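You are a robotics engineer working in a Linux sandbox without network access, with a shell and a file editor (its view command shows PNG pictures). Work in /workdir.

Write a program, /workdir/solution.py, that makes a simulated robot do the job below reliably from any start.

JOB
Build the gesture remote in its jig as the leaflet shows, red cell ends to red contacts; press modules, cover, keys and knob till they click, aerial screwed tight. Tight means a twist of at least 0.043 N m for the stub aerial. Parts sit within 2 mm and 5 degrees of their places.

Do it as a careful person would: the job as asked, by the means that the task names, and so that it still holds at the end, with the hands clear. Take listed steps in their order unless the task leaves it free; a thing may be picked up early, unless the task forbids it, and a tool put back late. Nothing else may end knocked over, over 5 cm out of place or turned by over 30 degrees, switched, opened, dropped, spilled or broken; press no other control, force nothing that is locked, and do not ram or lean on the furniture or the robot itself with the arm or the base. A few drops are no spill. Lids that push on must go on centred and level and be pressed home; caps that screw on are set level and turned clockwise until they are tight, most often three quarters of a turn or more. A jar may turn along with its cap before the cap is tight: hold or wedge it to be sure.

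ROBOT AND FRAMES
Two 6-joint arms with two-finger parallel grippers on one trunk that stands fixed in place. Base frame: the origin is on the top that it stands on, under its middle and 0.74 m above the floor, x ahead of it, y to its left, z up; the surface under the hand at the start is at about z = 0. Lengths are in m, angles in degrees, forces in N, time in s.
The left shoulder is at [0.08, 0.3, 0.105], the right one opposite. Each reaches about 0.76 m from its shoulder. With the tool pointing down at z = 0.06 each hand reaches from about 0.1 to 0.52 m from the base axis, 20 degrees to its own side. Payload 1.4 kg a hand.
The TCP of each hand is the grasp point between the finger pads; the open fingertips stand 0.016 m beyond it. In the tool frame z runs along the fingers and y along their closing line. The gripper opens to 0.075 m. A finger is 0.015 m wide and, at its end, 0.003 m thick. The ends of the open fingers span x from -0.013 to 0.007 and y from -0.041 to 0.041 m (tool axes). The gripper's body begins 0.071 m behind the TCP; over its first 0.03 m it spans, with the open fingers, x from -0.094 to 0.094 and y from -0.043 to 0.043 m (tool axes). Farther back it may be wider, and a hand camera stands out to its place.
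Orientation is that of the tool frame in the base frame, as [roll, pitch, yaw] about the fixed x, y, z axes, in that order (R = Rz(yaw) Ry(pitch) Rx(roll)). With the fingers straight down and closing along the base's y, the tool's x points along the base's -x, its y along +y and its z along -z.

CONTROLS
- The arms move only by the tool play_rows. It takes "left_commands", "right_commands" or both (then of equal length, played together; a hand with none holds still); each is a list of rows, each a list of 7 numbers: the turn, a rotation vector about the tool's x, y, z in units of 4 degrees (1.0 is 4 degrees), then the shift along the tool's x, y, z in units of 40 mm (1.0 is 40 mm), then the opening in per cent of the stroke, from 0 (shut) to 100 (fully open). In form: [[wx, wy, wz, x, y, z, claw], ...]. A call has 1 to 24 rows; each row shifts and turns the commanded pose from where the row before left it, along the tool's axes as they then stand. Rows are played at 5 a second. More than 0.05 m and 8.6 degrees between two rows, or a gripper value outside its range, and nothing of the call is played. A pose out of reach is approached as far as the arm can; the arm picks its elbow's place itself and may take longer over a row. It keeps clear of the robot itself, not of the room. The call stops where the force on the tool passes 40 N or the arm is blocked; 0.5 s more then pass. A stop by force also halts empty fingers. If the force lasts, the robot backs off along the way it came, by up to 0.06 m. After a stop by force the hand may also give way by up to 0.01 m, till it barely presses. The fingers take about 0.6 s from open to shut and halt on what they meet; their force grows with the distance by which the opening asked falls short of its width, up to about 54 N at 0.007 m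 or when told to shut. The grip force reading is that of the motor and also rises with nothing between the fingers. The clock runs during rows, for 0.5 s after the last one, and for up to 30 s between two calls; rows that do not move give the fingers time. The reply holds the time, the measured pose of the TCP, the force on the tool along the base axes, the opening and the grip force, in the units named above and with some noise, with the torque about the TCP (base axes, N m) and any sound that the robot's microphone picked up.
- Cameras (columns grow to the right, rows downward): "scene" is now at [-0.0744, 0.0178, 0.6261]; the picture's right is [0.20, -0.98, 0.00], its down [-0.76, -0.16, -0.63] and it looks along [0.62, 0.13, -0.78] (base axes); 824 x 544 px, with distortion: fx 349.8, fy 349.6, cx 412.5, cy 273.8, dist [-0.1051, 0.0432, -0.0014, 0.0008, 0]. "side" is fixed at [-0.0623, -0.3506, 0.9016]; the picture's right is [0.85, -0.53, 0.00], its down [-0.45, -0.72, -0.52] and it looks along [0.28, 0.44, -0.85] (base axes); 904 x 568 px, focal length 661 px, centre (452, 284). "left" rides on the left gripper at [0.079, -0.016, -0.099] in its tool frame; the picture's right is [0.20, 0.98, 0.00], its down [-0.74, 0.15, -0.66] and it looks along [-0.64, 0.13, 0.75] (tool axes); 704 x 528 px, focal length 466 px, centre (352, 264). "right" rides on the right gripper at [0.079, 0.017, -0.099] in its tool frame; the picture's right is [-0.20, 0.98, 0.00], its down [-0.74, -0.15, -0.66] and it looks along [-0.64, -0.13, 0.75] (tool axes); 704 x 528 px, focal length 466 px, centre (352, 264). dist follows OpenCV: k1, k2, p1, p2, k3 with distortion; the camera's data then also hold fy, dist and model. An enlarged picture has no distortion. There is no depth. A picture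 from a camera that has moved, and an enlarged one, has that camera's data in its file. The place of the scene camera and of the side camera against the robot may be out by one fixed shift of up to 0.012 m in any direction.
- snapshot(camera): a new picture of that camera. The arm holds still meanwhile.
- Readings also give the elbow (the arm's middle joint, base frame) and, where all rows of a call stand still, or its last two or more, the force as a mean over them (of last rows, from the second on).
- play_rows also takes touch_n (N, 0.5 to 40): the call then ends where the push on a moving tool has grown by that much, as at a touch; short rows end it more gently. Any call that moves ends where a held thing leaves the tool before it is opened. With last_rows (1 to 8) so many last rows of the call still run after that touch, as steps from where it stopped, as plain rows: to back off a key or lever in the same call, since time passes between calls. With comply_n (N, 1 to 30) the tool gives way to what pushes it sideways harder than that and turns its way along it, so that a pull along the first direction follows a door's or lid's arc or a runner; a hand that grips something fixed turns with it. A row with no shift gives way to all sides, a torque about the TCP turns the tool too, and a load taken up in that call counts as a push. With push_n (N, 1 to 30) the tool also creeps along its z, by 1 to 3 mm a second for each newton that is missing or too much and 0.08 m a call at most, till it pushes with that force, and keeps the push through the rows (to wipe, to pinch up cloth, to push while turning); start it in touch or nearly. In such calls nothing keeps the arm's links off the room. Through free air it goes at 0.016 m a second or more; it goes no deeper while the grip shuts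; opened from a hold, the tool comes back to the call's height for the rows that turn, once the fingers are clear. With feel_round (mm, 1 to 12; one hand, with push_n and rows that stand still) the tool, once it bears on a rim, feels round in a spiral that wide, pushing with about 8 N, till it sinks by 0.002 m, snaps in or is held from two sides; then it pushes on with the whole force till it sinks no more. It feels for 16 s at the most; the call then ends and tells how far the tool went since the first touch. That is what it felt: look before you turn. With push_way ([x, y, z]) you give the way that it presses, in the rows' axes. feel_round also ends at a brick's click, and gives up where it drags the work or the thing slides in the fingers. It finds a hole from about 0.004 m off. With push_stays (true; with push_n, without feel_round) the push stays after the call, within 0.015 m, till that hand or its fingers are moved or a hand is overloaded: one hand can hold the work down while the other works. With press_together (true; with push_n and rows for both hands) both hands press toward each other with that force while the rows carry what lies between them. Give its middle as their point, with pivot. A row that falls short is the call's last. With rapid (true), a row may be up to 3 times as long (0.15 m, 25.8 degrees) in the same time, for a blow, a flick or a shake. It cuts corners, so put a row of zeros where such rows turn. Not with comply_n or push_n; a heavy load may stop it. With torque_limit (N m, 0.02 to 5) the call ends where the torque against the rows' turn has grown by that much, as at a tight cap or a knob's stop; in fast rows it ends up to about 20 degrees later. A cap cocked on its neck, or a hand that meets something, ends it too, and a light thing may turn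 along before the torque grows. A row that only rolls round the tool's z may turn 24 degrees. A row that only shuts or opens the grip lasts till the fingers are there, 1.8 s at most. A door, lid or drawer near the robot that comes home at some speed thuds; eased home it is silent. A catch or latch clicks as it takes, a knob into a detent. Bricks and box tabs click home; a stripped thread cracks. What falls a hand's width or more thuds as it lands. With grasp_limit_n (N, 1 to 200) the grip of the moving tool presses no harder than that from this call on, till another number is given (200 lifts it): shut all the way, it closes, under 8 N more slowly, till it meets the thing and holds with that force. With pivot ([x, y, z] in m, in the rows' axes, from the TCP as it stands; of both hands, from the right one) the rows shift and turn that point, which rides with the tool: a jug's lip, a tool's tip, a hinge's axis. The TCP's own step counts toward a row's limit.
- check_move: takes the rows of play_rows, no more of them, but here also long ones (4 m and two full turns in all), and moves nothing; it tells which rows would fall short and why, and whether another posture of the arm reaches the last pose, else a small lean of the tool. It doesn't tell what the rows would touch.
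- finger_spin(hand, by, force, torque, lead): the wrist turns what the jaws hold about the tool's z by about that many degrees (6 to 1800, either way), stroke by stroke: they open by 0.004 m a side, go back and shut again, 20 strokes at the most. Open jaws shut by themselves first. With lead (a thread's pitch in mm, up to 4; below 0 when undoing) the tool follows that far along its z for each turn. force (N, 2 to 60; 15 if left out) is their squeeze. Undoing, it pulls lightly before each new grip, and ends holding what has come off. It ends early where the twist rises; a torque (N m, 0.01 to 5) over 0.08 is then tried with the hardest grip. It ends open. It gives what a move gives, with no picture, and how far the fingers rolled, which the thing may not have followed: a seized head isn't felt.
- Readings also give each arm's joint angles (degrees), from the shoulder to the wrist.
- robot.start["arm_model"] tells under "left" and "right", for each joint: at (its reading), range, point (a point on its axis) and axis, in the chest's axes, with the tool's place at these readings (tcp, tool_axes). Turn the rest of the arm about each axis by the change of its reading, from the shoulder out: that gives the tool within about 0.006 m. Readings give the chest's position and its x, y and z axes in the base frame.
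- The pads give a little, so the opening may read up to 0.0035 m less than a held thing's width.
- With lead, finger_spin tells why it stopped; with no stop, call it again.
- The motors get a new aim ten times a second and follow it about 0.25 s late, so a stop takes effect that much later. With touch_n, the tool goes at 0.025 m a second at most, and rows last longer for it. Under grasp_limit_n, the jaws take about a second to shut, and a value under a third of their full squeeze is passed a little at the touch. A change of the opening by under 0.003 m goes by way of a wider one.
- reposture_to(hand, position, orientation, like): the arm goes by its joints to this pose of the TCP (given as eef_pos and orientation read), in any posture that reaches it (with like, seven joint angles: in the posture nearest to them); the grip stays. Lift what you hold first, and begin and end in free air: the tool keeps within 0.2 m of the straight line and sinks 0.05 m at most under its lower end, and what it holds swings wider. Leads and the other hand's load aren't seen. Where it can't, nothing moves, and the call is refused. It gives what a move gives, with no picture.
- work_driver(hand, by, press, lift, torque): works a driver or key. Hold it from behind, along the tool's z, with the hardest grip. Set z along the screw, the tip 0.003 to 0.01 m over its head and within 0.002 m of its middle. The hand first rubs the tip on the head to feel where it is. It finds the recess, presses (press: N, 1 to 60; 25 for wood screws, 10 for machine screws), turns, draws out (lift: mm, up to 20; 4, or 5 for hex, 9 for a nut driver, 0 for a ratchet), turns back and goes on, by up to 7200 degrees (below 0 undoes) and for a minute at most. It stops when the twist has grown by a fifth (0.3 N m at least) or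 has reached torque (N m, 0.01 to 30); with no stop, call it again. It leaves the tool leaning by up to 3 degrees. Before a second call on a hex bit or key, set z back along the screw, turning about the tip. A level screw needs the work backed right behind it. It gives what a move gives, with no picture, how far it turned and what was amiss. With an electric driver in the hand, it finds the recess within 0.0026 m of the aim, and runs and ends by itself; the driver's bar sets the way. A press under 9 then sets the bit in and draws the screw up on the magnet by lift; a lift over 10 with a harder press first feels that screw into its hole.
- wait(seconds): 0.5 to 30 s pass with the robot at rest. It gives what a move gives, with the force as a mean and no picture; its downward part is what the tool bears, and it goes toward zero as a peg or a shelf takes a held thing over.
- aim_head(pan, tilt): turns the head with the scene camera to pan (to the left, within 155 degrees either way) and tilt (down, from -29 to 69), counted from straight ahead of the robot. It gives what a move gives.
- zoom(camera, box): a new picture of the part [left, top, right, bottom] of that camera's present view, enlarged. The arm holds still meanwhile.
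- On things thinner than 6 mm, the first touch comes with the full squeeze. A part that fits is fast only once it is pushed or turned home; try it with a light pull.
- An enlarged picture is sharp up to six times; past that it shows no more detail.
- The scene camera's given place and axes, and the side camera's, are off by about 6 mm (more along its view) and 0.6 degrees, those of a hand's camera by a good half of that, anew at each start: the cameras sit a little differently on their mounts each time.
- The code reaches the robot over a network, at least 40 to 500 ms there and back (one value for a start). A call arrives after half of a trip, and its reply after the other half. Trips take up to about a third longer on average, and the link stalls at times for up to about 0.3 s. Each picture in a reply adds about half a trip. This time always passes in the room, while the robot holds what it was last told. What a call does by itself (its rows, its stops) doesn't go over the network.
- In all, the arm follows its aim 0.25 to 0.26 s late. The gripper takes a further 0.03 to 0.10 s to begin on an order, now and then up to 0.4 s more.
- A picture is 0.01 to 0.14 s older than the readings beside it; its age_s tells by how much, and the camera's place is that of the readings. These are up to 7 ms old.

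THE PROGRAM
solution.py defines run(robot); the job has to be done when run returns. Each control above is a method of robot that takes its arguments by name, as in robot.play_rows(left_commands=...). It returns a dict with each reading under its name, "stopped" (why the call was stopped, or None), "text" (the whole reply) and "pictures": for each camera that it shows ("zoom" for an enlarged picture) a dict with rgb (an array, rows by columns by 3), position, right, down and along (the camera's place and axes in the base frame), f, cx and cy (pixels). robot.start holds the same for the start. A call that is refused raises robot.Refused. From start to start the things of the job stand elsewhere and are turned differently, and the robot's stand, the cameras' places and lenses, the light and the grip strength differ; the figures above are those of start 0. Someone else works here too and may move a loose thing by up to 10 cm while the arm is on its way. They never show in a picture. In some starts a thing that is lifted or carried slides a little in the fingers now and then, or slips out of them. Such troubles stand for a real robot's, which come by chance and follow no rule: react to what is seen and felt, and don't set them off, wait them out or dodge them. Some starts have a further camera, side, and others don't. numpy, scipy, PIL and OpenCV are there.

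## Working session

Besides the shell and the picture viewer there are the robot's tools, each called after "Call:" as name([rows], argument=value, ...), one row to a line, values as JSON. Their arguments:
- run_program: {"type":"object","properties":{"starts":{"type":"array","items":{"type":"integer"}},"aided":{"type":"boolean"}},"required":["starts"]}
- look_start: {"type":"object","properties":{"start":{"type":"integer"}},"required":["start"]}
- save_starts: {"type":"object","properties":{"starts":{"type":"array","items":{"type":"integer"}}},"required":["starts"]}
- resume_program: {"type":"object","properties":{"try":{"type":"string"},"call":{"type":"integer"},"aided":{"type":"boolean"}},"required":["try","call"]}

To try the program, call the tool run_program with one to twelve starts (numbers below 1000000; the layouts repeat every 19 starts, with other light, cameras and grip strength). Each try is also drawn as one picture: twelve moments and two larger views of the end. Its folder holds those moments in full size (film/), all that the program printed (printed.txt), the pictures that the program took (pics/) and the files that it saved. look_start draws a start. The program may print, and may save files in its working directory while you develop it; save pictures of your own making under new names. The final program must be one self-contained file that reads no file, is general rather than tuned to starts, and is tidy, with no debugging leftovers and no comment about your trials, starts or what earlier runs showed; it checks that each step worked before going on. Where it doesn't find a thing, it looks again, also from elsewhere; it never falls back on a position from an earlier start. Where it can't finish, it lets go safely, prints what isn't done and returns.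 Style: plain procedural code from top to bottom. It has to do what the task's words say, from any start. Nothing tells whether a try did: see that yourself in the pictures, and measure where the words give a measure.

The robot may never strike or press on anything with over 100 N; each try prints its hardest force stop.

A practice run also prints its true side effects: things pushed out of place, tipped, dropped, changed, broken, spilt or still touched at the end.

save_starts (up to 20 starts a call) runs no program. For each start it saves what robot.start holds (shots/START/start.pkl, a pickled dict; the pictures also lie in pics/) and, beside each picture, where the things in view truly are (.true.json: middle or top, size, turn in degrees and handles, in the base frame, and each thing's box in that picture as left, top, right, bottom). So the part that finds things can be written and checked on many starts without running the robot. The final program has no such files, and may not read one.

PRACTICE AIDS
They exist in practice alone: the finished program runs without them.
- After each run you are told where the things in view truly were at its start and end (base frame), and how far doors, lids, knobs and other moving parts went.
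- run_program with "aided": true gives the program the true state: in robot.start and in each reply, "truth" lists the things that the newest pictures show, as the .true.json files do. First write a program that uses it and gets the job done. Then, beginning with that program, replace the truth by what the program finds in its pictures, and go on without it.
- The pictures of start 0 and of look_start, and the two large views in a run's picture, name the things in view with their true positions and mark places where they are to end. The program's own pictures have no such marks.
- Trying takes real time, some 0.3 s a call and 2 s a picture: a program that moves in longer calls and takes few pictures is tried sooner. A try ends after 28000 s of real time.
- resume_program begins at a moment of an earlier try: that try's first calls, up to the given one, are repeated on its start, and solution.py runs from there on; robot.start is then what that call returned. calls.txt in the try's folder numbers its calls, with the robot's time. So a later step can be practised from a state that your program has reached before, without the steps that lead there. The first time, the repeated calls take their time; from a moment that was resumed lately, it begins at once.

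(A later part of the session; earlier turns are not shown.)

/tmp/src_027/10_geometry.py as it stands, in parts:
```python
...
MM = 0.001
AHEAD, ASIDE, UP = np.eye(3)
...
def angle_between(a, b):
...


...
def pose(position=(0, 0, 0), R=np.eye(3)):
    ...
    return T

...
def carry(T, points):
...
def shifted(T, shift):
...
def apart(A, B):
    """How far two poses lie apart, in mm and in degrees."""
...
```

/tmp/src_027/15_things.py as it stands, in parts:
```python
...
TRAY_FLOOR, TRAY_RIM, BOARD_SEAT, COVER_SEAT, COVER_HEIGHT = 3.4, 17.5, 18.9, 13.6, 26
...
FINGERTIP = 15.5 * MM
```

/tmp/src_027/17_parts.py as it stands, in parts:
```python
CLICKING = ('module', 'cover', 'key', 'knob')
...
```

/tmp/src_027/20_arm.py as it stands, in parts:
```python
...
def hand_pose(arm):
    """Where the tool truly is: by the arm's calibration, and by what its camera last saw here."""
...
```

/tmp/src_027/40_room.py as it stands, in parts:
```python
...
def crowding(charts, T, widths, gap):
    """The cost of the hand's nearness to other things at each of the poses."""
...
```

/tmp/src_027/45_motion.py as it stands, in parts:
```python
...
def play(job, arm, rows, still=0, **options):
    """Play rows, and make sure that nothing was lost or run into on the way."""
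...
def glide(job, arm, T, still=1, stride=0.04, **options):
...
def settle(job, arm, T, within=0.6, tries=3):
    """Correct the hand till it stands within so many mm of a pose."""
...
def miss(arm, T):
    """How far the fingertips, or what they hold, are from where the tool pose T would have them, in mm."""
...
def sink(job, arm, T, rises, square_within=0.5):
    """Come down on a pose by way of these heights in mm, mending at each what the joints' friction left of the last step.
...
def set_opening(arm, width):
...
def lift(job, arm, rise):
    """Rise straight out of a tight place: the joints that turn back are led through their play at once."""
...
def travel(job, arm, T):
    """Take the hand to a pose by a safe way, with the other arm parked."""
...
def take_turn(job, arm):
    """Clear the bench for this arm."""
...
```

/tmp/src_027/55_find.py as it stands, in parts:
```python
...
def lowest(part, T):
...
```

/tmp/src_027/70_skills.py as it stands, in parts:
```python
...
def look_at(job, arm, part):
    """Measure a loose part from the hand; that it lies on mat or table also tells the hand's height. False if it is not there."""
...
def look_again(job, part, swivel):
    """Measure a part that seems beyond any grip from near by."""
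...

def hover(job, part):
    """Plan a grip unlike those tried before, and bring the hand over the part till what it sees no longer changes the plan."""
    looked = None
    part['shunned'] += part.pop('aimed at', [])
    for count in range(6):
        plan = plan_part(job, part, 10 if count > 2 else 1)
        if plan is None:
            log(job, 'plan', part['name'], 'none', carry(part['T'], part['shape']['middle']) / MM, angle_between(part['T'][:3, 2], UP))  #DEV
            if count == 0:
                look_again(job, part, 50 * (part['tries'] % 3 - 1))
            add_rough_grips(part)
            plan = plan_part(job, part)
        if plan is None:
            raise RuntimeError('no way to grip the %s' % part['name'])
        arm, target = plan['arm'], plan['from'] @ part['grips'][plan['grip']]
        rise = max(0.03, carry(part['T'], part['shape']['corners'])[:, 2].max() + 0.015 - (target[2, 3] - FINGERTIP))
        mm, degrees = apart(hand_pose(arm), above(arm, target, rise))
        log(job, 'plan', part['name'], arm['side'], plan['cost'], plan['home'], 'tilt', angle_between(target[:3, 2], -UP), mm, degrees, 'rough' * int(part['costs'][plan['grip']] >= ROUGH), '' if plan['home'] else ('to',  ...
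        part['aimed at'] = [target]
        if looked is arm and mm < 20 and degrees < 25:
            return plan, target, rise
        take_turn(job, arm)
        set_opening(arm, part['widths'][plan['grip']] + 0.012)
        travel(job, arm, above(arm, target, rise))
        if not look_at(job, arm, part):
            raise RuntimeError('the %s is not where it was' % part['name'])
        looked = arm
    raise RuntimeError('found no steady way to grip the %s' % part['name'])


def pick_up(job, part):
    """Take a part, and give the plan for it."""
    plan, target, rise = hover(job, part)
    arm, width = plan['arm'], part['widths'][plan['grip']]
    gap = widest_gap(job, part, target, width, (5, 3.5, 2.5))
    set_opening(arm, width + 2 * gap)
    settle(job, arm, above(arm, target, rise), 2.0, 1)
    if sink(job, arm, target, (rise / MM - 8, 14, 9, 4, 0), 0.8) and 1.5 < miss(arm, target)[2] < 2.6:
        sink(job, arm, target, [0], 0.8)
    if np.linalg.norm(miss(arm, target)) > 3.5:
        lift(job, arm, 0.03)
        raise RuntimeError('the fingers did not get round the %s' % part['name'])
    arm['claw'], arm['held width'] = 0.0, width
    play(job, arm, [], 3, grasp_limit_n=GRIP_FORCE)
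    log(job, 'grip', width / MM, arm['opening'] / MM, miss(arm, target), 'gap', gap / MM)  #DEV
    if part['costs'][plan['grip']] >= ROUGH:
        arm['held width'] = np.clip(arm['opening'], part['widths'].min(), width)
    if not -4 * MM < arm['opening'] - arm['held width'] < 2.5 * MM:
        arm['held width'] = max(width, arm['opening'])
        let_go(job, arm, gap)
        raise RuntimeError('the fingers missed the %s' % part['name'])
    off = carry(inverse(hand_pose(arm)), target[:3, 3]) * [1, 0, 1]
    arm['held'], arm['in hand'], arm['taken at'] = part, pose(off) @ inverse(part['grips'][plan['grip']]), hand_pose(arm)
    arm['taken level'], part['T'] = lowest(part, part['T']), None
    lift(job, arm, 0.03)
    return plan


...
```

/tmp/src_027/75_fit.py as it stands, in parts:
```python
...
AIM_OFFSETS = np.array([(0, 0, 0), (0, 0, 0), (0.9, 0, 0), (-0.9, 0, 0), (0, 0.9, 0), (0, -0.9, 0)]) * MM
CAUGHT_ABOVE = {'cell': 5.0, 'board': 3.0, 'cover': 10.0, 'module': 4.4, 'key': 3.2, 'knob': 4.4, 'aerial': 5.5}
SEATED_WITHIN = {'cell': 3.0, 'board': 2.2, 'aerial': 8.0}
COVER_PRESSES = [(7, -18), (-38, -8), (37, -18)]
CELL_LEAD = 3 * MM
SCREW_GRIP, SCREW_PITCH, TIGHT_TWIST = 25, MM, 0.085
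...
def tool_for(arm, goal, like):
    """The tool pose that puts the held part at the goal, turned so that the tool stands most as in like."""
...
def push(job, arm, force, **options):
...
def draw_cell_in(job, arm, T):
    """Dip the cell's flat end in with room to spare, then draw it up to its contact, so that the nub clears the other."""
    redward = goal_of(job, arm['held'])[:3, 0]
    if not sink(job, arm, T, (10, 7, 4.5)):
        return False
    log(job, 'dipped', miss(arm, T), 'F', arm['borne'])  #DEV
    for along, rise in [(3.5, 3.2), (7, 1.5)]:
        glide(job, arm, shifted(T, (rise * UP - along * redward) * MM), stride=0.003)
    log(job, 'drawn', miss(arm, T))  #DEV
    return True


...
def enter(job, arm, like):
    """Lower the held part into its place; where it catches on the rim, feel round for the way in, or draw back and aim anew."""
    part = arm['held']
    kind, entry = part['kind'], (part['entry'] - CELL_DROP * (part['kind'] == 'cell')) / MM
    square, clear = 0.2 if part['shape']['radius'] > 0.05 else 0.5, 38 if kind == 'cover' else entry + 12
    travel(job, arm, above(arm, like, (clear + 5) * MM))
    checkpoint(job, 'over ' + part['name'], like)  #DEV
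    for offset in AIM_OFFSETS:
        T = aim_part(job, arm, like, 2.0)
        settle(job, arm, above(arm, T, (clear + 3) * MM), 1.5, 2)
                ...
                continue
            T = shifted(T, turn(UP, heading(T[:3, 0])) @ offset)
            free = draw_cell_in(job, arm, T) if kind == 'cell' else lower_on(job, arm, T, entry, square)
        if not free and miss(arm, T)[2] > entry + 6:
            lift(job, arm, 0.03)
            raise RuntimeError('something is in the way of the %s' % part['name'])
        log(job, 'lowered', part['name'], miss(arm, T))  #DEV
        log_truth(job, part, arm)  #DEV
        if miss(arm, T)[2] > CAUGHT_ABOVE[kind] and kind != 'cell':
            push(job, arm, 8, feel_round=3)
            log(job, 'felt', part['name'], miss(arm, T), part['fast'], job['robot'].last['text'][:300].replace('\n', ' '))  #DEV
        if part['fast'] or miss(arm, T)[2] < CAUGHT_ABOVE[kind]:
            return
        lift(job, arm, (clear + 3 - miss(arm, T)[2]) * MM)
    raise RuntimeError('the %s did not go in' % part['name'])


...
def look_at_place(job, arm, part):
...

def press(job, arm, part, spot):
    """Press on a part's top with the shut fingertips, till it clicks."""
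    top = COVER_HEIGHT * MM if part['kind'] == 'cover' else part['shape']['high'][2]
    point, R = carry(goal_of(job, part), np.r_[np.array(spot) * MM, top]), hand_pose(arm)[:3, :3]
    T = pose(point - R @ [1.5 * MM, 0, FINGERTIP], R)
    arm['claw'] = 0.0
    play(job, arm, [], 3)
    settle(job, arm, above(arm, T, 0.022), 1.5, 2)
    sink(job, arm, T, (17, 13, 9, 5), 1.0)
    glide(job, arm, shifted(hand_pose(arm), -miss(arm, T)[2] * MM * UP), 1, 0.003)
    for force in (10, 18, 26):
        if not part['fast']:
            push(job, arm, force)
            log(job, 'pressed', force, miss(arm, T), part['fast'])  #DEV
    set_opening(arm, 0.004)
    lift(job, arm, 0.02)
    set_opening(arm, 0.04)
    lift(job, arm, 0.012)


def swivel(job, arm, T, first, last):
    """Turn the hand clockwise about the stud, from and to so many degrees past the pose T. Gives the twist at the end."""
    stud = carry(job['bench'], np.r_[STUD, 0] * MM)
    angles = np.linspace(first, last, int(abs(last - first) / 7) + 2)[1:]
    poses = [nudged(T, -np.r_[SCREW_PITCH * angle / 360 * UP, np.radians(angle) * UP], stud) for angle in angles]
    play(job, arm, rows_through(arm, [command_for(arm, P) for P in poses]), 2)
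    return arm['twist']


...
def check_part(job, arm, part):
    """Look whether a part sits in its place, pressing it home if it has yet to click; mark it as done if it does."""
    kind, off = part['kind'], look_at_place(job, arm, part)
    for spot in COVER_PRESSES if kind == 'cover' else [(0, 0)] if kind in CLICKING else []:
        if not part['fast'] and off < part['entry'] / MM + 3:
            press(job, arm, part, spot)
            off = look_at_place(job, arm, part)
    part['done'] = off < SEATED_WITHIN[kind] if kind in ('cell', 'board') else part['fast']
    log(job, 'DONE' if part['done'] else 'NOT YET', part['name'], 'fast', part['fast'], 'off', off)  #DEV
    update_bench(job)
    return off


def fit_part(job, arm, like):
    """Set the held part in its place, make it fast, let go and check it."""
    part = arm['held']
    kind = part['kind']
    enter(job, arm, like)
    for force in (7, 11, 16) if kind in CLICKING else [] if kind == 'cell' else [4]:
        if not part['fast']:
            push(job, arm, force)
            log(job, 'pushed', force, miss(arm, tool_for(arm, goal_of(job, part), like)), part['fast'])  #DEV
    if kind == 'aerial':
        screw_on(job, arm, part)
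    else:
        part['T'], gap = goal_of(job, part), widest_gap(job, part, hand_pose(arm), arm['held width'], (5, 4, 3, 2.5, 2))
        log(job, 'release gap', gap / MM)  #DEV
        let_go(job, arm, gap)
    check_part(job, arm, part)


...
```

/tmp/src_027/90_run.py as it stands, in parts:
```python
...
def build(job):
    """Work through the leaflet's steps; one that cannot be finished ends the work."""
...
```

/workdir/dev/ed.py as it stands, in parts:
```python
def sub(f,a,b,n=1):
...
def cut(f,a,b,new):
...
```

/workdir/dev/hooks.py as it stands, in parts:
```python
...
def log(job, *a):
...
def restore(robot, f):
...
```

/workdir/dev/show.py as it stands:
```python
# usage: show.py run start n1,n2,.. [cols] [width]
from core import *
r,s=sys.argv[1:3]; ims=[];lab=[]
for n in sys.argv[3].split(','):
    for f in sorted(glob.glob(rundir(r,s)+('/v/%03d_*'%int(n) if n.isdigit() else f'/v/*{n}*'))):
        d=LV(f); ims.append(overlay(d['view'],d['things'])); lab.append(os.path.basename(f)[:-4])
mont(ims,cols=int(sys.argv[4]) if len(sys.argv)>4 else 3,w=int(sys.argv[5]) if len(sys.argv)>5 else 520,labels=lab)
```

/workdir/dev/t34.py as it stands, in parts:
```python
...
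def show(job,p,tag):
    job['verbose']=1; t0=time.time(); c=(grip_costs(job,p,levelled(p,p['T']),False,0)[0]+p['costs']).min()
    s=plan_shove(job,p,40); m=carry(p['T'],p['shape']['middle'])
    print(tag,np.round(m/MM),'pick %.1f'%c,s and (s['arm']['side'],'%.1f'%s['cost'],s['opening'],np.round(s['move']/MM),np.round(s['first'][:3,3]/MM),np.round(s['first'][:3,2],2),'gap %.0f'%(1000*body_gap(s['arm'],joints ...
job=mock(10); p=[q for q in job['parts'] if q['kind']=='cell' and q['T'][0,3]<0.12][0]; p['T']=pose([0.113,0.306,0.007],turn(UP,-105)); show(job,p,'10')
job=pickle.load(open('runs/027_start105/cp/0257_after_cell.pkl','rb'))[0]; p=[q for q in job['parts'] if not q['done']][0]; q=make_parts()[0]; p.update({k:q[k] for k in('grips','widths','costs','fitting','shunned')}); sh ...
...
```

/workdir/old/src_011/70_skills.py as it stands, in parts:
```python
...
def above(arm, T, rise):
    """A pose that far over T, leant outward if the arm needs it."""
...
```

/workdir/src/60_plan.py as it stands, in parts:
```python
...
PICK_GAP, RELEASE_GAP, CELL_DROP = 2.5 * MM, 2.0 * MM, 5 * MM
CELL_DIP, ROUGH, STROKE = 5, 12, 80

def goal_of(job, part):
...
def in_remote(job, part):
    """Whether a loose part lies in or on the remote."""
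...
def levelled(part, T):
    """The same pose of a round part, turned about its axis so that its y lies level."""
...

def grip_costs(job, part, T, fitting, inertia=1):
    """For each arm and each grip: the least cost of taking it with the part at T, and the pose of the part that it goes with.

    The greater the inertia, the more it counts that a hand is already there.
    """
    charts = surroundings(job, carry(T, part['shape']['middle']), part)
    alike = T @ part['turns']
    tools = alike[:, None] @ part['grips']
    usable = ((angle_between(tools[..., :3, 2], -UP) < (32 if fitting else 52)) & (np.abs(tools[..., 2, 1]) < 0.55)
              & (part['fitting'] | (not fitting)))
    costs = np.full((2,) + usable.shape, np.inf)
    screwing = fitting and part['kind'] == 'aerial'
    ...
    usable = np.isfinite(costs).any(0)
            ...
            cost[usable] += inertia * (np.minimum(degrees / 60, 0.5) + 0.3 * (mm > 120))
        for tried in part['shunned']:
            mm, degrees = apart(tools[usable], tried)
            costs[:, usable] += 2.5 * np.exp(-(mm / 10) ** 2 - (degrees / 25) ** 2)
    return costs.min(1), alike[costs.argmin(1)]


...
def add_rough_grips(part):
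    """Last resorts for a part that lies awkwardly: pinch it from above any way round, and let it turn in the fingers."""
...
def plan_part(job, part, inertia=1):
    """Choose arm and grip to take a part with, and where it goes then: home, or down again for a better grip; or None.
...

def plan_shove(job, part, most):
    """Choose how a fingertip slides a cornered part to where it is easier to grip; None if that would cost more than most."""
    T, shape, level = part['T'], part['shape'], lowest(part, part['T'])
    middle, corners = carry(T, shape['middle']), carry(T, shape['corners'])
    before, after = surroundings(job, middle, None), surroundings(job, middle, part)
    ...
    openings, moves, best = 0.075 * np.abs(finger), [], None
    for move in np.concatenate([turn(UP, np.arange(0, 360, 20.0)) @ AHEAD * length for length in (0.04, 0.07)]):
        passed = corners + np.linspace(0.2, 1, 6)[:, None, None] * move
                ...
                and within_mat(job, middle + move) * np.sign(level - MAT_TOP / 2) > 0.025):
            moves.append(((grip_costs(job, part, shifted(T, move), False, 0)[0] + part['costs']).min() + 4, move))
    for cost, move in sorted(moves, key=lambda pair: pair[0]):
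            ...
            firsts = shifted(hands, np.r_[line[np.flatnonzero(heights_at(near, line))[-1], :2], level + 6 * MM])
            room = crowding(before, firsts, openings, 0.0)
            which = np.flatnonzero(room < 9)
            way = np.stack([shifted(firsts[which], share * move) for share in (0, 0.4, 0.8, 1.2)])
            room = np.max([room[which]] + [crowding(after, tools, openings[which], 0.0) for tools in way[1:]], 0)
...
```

```bash
cd /workdir; cat > /tmp/e1.py <<'EOF'
import sys; sys.path.insert(0,'dev')
from ed import *
P='src/60_plan.py'
sub(P,"CELL_DIP, ROUGH, STROKE = 5, 12, 80","CELL_DIP, CORNERED, ROUGH, STROKE = 8, 11, 12, 80")
sub(P,"for length in (0.04, 0.07)]","for length in (0.04, 0.07, 0.1)]")
sub(P,"""        for tried in part['shunned']:
            mm, degrees = apart(tools[usable], tried)
            costs[:, usable] += 2.5 * np.exp(-(mm / 10) ** 2 - (degrees / 25) ** 2)
""","""        costs[:, usable] += shunning(part, tools[usable])
""")
sub(P,"def grip_costs(",'''def shunning(part, T):
    """The cost of tool poses that are like those tried in vain on this part."""
    return sum(2.5 * np.exp(-(mm / 10) ** 2 - (degrees / 25) ** 2) for mm, degrees in (apart(T, tried) for tried in part['shunned']))


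def grip_costs(''')
sub(P,'''def plan_shove(job, part, most):
    """Choose how a fingertip slides a cornered part to where it is easier to grip; None if that would cost more than most."""
    T, shape, level = part['T'], part['shape'], lowest(part, part['T'])
''','''def easiest_grip(job, part, T):
    return (grip_costs(job, part, T, False, 0)[0] + part['costs']).min()


def plan_shove(job, part):
    """Choose how a fingertip slides a cornered part to where it is easier to grip; or None."""
    T, shape, level = levelled(part, part['T']), part['shape'], lowest(part, part['T'])
    most = min(easiest_grip(job, part, T), 28)
    if most < CORNERED or part['kind'] == 'aerial' or in_remote(job, part):
        return None
''')
sub(P,"moves.append(((grip_costs(job, part, shifted(T, move), False, 0)[0] + part['costs']).min() + 4, move))","moves.append((easiest_grip(job, part, shifted(T, move)) + 4, move))")
sub(P,"room = crowding(before, firsts, openings, 0.0)","room = crowding(before, firsts, openings, 0.0) + shunning(part, firsts)")
sub(P,"for share in (0, 0.4, 0.8, 1.2)])","for share in (0, 0.35, 0.7, 1.1)])")
sub('dev/t34.py',"plan_shove(job,p,40)","plan_shove(job,p)")

S='src/70_skills.py'
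sub(S,"def hover(job, part):",'''def shove(job, part, plan):
    """Slide a part aside with a fingertip, and see where it comes to lie."""
    arm, planned, middle = plan['arm'], part['T'], part['shape']['middle']
    log(job, 'plan', part['name'], arm['side'], plan['cost'], 'shove', plan['move'] / MM, plan['opening'], plan['first'][:3, 3] / MM)  #DEV
    part['aimed at'] = [plan['first']]
    take_turn(job, arm)
    set_opening(arm, plan['opening'])
    travel(job, arm, above(arm, plan['first'], 0.03))
    if not look_at(job, arm, part):
        part['T'] = planned
    off = (carry(part['T'], middle) - carry(planned, middle)) * [1, 1, 0]
    if np.linalg.norm(off) < 8 * MM and sink(job, arm, shifted(plan['first'], off), (22, 14, 7, 0), 0.8):
        glide(job, arm, shifted(plan['first'], off + 1.1 * plan['move']), stride=0.005, touch_n=15)
        log(job, 'shoved', miss(arm, plan['first']))  #DEV
        part['T'] = shifted(part['T'], 0.8 * MM * miss(arm, shifted(plan['first'], off)) * [1, 1, 0])
    lift(job, arm, 0.035)
    look_at(job, arm, part)


def hover(job, part):''')
sub(S,"""        if plan is None:
            log(job, 'plan', part['name'], 'none', carry(part['T'], part['shape']['middle']) / MM, angle_between(part['T'][:3, 2], UP))  #DEV
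            if count == 0:
                look_again(job, part, 50 * (part['tries'] % 3 - 1))
            add_rough_grips(part)
""","""        if plan is None and count == 0:
            log(job, 'plan', part['name'], 'none', carry(part['T'], part['shape']['middle']) / MM, angle_between(part['T'][:3, 2], UP))  #DEV
            look_again(job, part, 50 * (part['tries'] % 3 - 1))
            plan = plan_part(job, part)
        if (plan is None or plan['cost'] > CORNERED) and part['tries'] % 4 and (way_out := plan_shove(job, part)):
            shove(job, part, way_out)
            raise RuntimeError('the %s was cornered' % part['name'])
        if plan is None:
            add_rough_grips(part)
""")
sub(S,"arm['taken level'], part['T'] = lowest(part, part['T']), None","arm['taken level'], part['T'], part['fast'] = lowest(part, part['T']), None, False")

F='src/75_fit.py'
sub(F,"""CAUGHT_ABOVE = {'cell': 5.0, 'board': 3.0, 'cover': 10.0, 'module': 4.4, 'key': 3.2, 'knob': 4.4, 'aerial': 5.5}
SEATED_WITHIN = {'cell': 3.0, 'board': 2.2, 'aerial': 8.0}
""","""CAUGHT_ABOVE = {'cell': 5.0, 'board': 3.0, 'cover': 8.0, 'module': 3.4, 'key': 2.6, 'knob': 3.4, 'aerial': 5.5}
SEATED_WITHIN = {'cell': 3.0, 'board': 2.2, 'cover': 5.0, 'module': 4.0, 'key': 4.0, 'knob': 4.0, 'aerial': 8.0}
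""")
sub(F,"CELL_LEAD = 3 * MM","CELL_LEAD = 1.5 * MM")
sub(F,"""    if not sink(job, arm, T, (10, 7, 4.5)):""","""    if not sink(job, arm, T, (10.5, 8, 6)):""")
sub(F,"""    for along, rise in [(3.5, 3.2), (7, 1.5)]:
        glide(job, arm, shifted(T, (rise * UP - along * redward) * MM), stride=0.003)
    log(job, 'drawn', miss(arm, T))  #DEV
""","""    glide(job, arm, shifted(T, (6.5 * UP - 6.5 * redward) * MM), stride=0.003)
    log(job, 'drawn', miss(arm, T))  #DEV
    glide(job, arm, shifted(T, (UP - 5.5 * redward) * MM), stride=0.003)
""")
sub(F,"""        if miss(arm, T)[2] > CAUGHT_ABOVE[kind] and kind != 'cell':
            push(job, arm, 8, feel_round=3)
            log(job, 'felt', part['name'], miss(arm, T), part['fast'], job['robot'].last['text'][:300].replace('\\n', ' '))  #DEV
        if part['fast'] or miss(arm, T)[2] < CAUGHT_ABOVE[kind]:
            return
""","""        if miss(arm, T)[2] > CAUGHT_ABOVE[kind] and kind in ('board', 'aerial'):
            push(job, arm, 8, feel_round=3)
            log(job, 'felt', part['name'], miss(arm, T), part['fast'])  #DEV
        caught_by = miss(arm, T)[2] - CAUGHT_ABOVE[kind]
        for force in (7, 11) if kind in CLICKING and caught_by < 1.2 else []:
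            if not part['fast']:
                push(job, arm, force)
                log(job, 'pushed', force, miss(arm, T), part['fast'])  #DEV
        if part['fast'] or caught_by < 0:
            return
""")
sub(F,'''"""Lower the held part into its place; where it catches on the rim, feel round for the way in, or draw back and aim anew."""''',
 '''"""Lower the held part into its place and push it home; where it catches on the rim, draw back and aim anew."""''')
sub(F,"""    for force in (7, 11, 16) if kind in CLICKING else [] if kind == 'cell' else [4]:
        if not part['fast']:
            push(job, arm, force)
            log(job, 'pushed', force, miss(arm, tool_for(arm, goal_of(job, part), like)), part['fast'])  #DEV
""","""    if kind != 'cell' and not part['fast']:
        push(job, arm, 16 if kind in CLICKING else 4)
        log(job, 'pushed', 16 if kind in CLICKING else 4, miss(arm, tool_for(arm, goal_of(job, part), like)), part['fast'])  #DEV
""")
cut(F,"def press(job, arm, part, spot):","def swivel(",'''def point_at(job, arm, part, spot):
    """Shut the fingers and bring them over a spot, given in mm in the frame of a part's place. Gives the tool's pose at it."""
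    R = hand_pose(arm)[:3, :3]
    T = pose(carry(goal_of(job, part), np.array(spot) * MM) - R @ [1.5 * MM, 0, FINGERTIP], R)
    arm['claw'] = 0.0
    play(job, arm, [], 3)
    settle(job, arm, above(arm, T, 0.022), 1.5, 2)
    return T


def draw_back(job, arm):
    set_opening(arm, 0.004)
    lift(job, arm, 0.02)
    set_opening(arm, 0.04)
    lift(job, arm, 0.012)


def press(job, arm, part, spot):
    """Press on a part's top with the shut fingertips, till it clicks."""
    T = point_at(job, arm, part, [*spot, COVER_HEIGHT if part['kind'] == 'cover' else part['shape']['high'][2] / MM])
    sink(job, arm, T, (17, 13, 9, 5), 1.0)
    glide(job, arm, shifted(hand_pose(arm), -miss(arm, T)[2] * MM * UP), 1, 0.003)
    for force in (10, 18, 26):
        if not part['fast']:
            push(job, arm, force)
            log(job, 'pressed', force, miss(arm, T), part['fast'])  #DEV
    draw_back(job, arm)


def tip_in(job, arm, part):
    """Nudge the raised end of a cell off its contact, so that it drops into the cradle."""
    end = np.sign(part['T'][2, 0])
    T = point_at(job, arm, part, (40 * end, 0, 11))
    if sink(job, arm, T, (16, 10, 5, 1.5, 0), 1.0):
        glide(job, arm, shifted(T, -14 * MM * end * goal_of(job, part)[:3, 0]), stride=0.003)
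    log(job, 'tipped', miss(arm, T))  #DEV
    draw_back(job, arm)
    settle(job, arm, shifted(hand_pose(arm), -25 * MM * end * goal_of(job, part)[:3, 0]), 3, 1)


''')
sub(F,"""    part['done'] = off < SEATED_WITHIN[kind] if kind in ('cell', 'board') else part['fast']
""","""    for _ in range(2 * (kind == 'cell')):
        if SEATED_WITHIN[kind] < off < 14 and abs(part['T'][2, 0]) > 0.08:
            tip_in(job, arm, part)
            off = look_at_place(job, arm, part)
    part['done'] = off < SEATED_WITHIN[kind] and (part['fast'] or kind in ('cell', 'board'))
""")
sub(F,'''"""Look whether a part sits in its place, pressing it home if it has yet to click; mark it as done if it does."""''','''"""Look whether a part sits in its place, pressing or nudging it home if it is nearly there; mark it as done if it does."""''')
EOF
python /tmp/e1.py; python build.py; python dev/t34.py | head -8 | cut -c1-200; grep -h "DONE aerial" runs/02[457]_start*/log.txt | awk '{print $NF}' | sort -n | tr '\n' ' '; cat dev/cells.py
```

```text
2539 lines
26.4 4.0 0.45 [94. 34.  0.] 0.0 75.0 -30 0 1 [-6. 20. 52. 85. -6.] [102. 324.]
25.6 4.0 -0.45 [77. 64.  0.] 0.6 0.0 -20 -20 0 [-5.  2. -4.  9. -5.] [103. 275.]
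23.7 6.7 0.45 [ 17. -98.   0.] 1.5 45.0 -20 -20 0 [-0.  6.  7. 19.  2.] [122. 338.]
10 [113. 306.   7.] pick inf ('left', '23.7', np.float64(0.0), array([ 17., -98.,   0.]), array([131., 339.,  19.]), array([-0.47,  0.01, -0.88]), 'gap -0') 6.1s
24.2 4.0 0.45 [94. 34.  0.] 0.0 75.0 -20 0 1 [-4. 23. 55. 92. -4.] [ 99. 331.]
22.9 4.0 -0.45 [77. 64.  0.] 0.6 0.0 -20 -20 0 [ 2.  6.  0. 14. -2.] [100. 281.]
22.6 4.9 -0.45 [17. 98.  0.] 0.0 30.0 -20 -20 0 [ 3. 14.  3.  1. -2.] [113. 282.]
20.8 6.4 0 [ 17. -98.   0.] 9.0 45.0 -20 0 1 [ 7.  7.  7. 23.  9.] [104. 345.]
0.25 0.37 0.39 0.41 0.44 0.45 0.58 0.63 0.66 0.73 0.87 0.97 1.25 1.28 1.29 1.30 1.54 1.62 1.95 2.09 2.43 import sys,glob,re,numpy as np
g=lambda s: np.array(re.search(r'\[(.*?)\]',s).group(1).split(),float)
for d in sorted(sum([glob.glob(f'/workdir/runs/{int(r):03d}_start*') for r in sys.argv[1:]],[])):
    if not glob.glob(d+'/log.txt'): continue
    L=[l for l in open(d+'/log.txt') if 'view' not in l and 'search' not in l]; row=''
    h=np.radians(float([l for l in L if ' bench ' in l][-1].split()[-1])); R=np.array([[np.cos(h),np.sin(h),0],[-np.sin(h),np.cos(h),0],[0,0,1]])
    f=lambda s: '%4.1f %4.1f %4.1f'%tuple(R@g(s))
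    nd=0
    for i,l in enumerate(L):
        if 'DONE cell' in l: nd+=1
        if 'plan cell' in l and 'none' not in l: w=l.split(); plan='%s t%2.0f'%(w[4][0],float(w[8]))
        if 'drawn' in l:
            rest=L[i+1:i+12]; low=[x for x in rest if 'lowered' in x]; pl=[x for x in rest if 'placed cell' in x]
            if not low or not pl: continue
            print(d[-2:],l[:5],nd,plan,'|',f(L[i-1]),'|',f(l),'|',f(low[0]),'|',[x for x in rest if 'release' in x][0].split()[-1][:3],'|',f('['+' '.join(re.findall(r'\[(.*?)\]',pl[0])[1].split()[:3])+']'),' '.join(re.findall(r'\[(.*?)\]',pl[0])[1].split()[3:]), 'OK' if any('DONE' in x for x in rest) else 'no', 'LEFT' if any('left the tool' in x for x in rest) else '')
```

```bash
cd /workdir; cat > dev/go.sh <<'EOF'
#!/bin/bash
# go.sh checkpoint steps [python line]
cat > /workdir/dev/x_go.py <<EOT
def run(robot):
    job, _ = restore(robot, '/workdir/$1')
    job.setdefault('stirred', False)
    for p in job['parts']: p['tries'] = 0; p['shunned'] = []; p.pop('aimed at', 0)
    $3
    global MOST_STEPS
    MOST_STEPS = $2
    try:
        build(job)
    except RuntimeError as e:
        print('Stopped', e)
    print([p['name'] for p in job['parts'] if p['done']])
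EOT
cd /workdir; python build.py dev/x_go.py
EOF
chmod +x dev/go.sh; dev/go.sh runs/027_start105/cp/0147_after_cell.pkl 5
```

```text
2552 lines
```

Call:
resume_program(try="027_start105", call=147)

```text
start 105: the program ran to its end; ended at 790 s after 322 calls; force stops 0; side effects: none; picture: runs/029_start105/film.png
truly, at the start (base frame, m): red-tipped cell middle [0.28, -0.213, 0.025], turned 131.0 degrees; red-tipped cell middle [0.287, 0.189, 0.025], turned 126.0 degrees; red-tipped cell middle [0.113, 0.306, 0.007], turned -105.0 degrees; main board middle [0.44, 0.175, 0.043], turned -90.0 degrees; tilt module middle [0.142, -0.062, 0.006], turned -25.0 degrees; screen module middle [0.177, -0.173, 0.009], turned 148.0 degrees; radio module middle [0.5, 0.006, 0.025], turned 148.0 degrees; buzzer middle [0.319, 0.282, 0.025], turned 118.0 degrees; remote cover middle [0.433, -0.294, 0.036], turned 7.0 degrees; blue key cap middle [0.215, -0.018, 0.024], turned -26.0 degrees; purple key cap middle [0.348, -0.429, 0.006], turned 78.0 degrees; yellow key cap middle [0.211, -0.362, 0.024], turned 82.0 degrees; green key cap middle [0.346, -0.173, 0.024], turned 113.0 degrees; red key cap middle [0.218, -0.12, 0.024], turned 124.0 degrees; white key cap middle [0.217, -0.268, 0.024], turned -47.0 degrees; speed knob middle [0.165, 0.209, 0.008], turned 134.0 degrees
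truly, at the end (base frame, m): red-tipped cell middle [0.113, 0.306, 0.007], turned -105.0 degrees; main board middle [0.44, 0.175, 0.043], turned -90.0 degrees; tilt module middle [0.142, -0.062, 0.006], turned -25.0 degrees; screen module middle [0.177, -0.173, 0.009], turned 148.0 degrees; radio module middle [0.5, 0.006, 0.025], turned 148.0 degrees; buzzer middle [0.319, 0.282, 0.025], turned 118.0 degrees; remote cover middle [0.433, -0.294, 0.036], turned 8.0 degrees; blue key cap middle [0.215, -0.018, 0.024], turned -26.0 degrees; purple key cap middle [0.348, -0.429, 0.006], turned 78.0 degrees; yellow key cap middle [0.211, -0.362, 0.024], turned 82.0 degrees; green key cap middle [0.346, -0.173, 0.024], turned 113.0 degrees; red key cap middle [0.218, -0.12, 0.024], turned 124.0 degrees; white key cap middle [0.217, -0.268, 0.024], turned -46.0 degrees; speed knob middle [0.165, 0.209, 0.008], turned 134.0 degrees; stub aerial middle [0.275, 0.255, 0.059], turned -90.0 degrees; remote case middle [0.35, -0.04, 0.031], turned -90.0 degrees
Trying again: the cell was cornered.
Trying again: the cell is not where it was.
Trying again: the cell was cornered.
Trying again: the cell is not where it was.
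Trying again: the cell is not where it was.
['cell', 'cell']
```

```bash
cd /workdir; ./lg 29 105 200 'plan|ERR|reply|look|shov|found|drawn|dipped|lowered|placed|DONE|YET' | cut -c1-190 | head -50
```

```text
  352   18 found buzzer [313.1 292.4 25.4] 0.28 0.88 0.37
  356   20 found cell [105.7 311.1 4.2] 0.12 0.50 0.52
  356   20 plan cell none [105.5 308.6 7.0] 0.12
  379   21 look cell (0.45 0.12) [4.1 -2.1 3.8] 0.94 3.39
  379   27 plan cell left 14.93 shove [17.4 -98.5 0.0] 0.00 [127.8 343.8 19.2]
  404   27   reply 260  {'left hand out of reach, approached as far as the arm can': "row 15 (row 15: the arm would meet the robot's body; short by 0.014 m and 0.0 degrees)"} F [-1.3 1.3 1.1
  405   28 look cell (0.65 0.77) [-12.0 -0.5 0.4] 1.19 0.30
  408   29 look cell (0.65 0.74) [1.0 0.1 1.3] 4.15 1.07
  408   29 ERR 264 the cell was cornered 
  408   29 plan cell none [99.0 310.8 7.7] 4.15
  430   30 look cell None None None None
  430   30 ERR 273 the cell is not where it was 
  569   41 found cell [105.8 311.4 4.1] 6.31 0.53 0.49
  569   41 plan cell none [105.6 308.7 7.0] 6.31
  587   42 look cell (0.45 0.15) [4.0 0.1 2.9] 6.30 2.15
  587   47 plan cell left 17.30 shove [17.4 -98.5 0.0] 0.00 [127.9 344.3 19.2]
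  608   47   reply 368  {'left hand out of reach, approached as far as the arm can': "row 15 (row 15: the arm would meet the robot's body; short by 0.014 m and 0.0 degrees)"} F [-0.5 0.4 2.2
  609   48 look cell (0.65 0.77) [-11.9 -0.9 -0.4] 1.10 0.08
  612   49 look cell (0.73 0.69) [1.2 -0.5 4.0] 9.34 4.32
  612   49 ERR 372 the cell was cornered 
  612   49 plan cell none [99.8 310.0 11.4] 9.34
  631   50 look cell None None None None
  631   50 ERR 379 the cell is not where it was 
  767   63 found cell [105.9 311.2 4.1] 5.05 0.51 0.50
  767   63 plan cell none [105.7 308.5 7.0] 5.05
  790   64 look cell None None None None
  790   64 ERR 469 the cell is not where it was 
```

```bash
cd /workdir; ls runs/029_start105/v | grep look_cell | head -4; python dev/show.py 29 105 look_cell 4 400;  ./lg 29 105 900 'locate|travel|sink' | awk '$1>370 && $1<435' | cut -c1-190 | head -20; sed -n '/^def locate_hand/,/^def /p;/^def viewpoint/,/^def /p' src/5*.py
```

```text
093_look_cell.pkl
094_look_cell.pkl
095_look_cell.pkl
096_look_cell.pkl
  379   20 locate right 0.00 [0.0 -0.0 0.0 0.0 -0.0 0.0]
  405   27 locate left 0.00 [0.0 -0.0 0.0 -0.0 -0.0 -0.0]
  408   28 locate left 0.00 [0.0 -0.0 0.0 -0.0 -0.0 -0.0]
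  430   29 locate right 0.00 [0.0 -0.0 0.0 -0.0 0.0 0.0]
def locate_hand(job, arm, view, mm=2.0, degrees=0.5, learn=False):
    """Correct where a hand is taken to be, by the bench in its view. Gives the share of the bench's edges that were met."""
    shape, bench, hand = job['bench shape'], job['bench'], hand_pose(arm)
    others = [(GROUND, bench)] + loose_things(job, arm['held']) + held_things(arm)
    prior = weights_from(spread(mm, degrees), hand[:3, 3] - bench[:3, 3])
    scale = view['f'] / job['eyes'][arm['side']]['picture']['f']
    reaches = [int(r * scale ** 0.7) for r in (14, 8, 4, 3)]
    fits = [fit_edges([view], shape, bench, others, bench, prior, reaches, 700)]
    for further in (0, -0.01, 0.01) if learn else ():
        for T, reach, twists in ((bench, 70, (-5, -2.5, 0, 2.5, 5)), (max(fits, key=lambda fit: fit[1])[0], 28, (-1.5, 0, 1.5))):
            T = coarse_align(view, shape, shifted(T, further * view['T'][:3, 2]), others, reach, twists)
            fits.append(fit_edges([view], shape, T, others, bench, prior, reaches, 500))
    T, share, weights = max(fits, key=lambda fit: fit[1])
    log(job, 'locate', arm['side'], share, difference(bench @ inverse(T) @ hand, hand) * DEV_UNITS)  #DEV
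    if share > 0.2:
        arm['fix'] = bench @ inverse(T) @ arm['fix']
        aim_view(job, view)
        if learn:
            seen = weights_from(weights - 0.99 * prior, bench[:3, 3] - hand[:3, 3])
            arm['sightings'].append((joints_for(arm, arm['read']), view['T'], loosened(seen, spread(0.5, 0.15))))
    return share


def locate_remote(job, arm, view):
def viewpoint(job, arm, target, swivel=0, pitch=0, lean=0, distance=0.08):
    """A pose from which the hand's camera sees a point, as near as can be to the one wished for."""
    wish = np.array([swivel, pitch, lean, distance])
    trials = np.stack(np.meshgrid(swivel + np.arange(-60, 61, 20), np.arange(-20, 61, 10), [0, lean],
                                  np.arange(0.08, 0.36, 0.02)), -1).reshape(-1, 4)
    T = tool_pose(target, heading(target - arm['foot']) + trials[:, 0], trials[:, 1], trials[:, 2])
    T = shifted(T, -trials[:, 3:] * (T[:, :3, :3] @ unit(np.array([-0.45, 0, 1]))) - 0.045 * T[:, :3, 0])
    chart = widened(height_map(fixed_things(job) + loose_things(job, arm['held']), target, 0.5, 0.005), 0.02)
    swept = carry(T, load_points(arm))
    clear = (swept[..., 2] > np.maximum(heights_at(chart, swept) + 0.015, 0.085)).all(1)
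    q = joints_to_reach(arm, T)
    clear &= (joint_room(q) > 4) & (body_gap(arm, q) > 0.015)
    cost = np.where(clear, np.sum(((trials - wish) / [30, 15, 15, 0.05]) ** 2, 1), np.inf)
    if not np.isfinite(cost.min()):
        raise RuntimeError('no place to look from')
    return T[cost.argmin()]


def calibrate_arm(job, arm):
```

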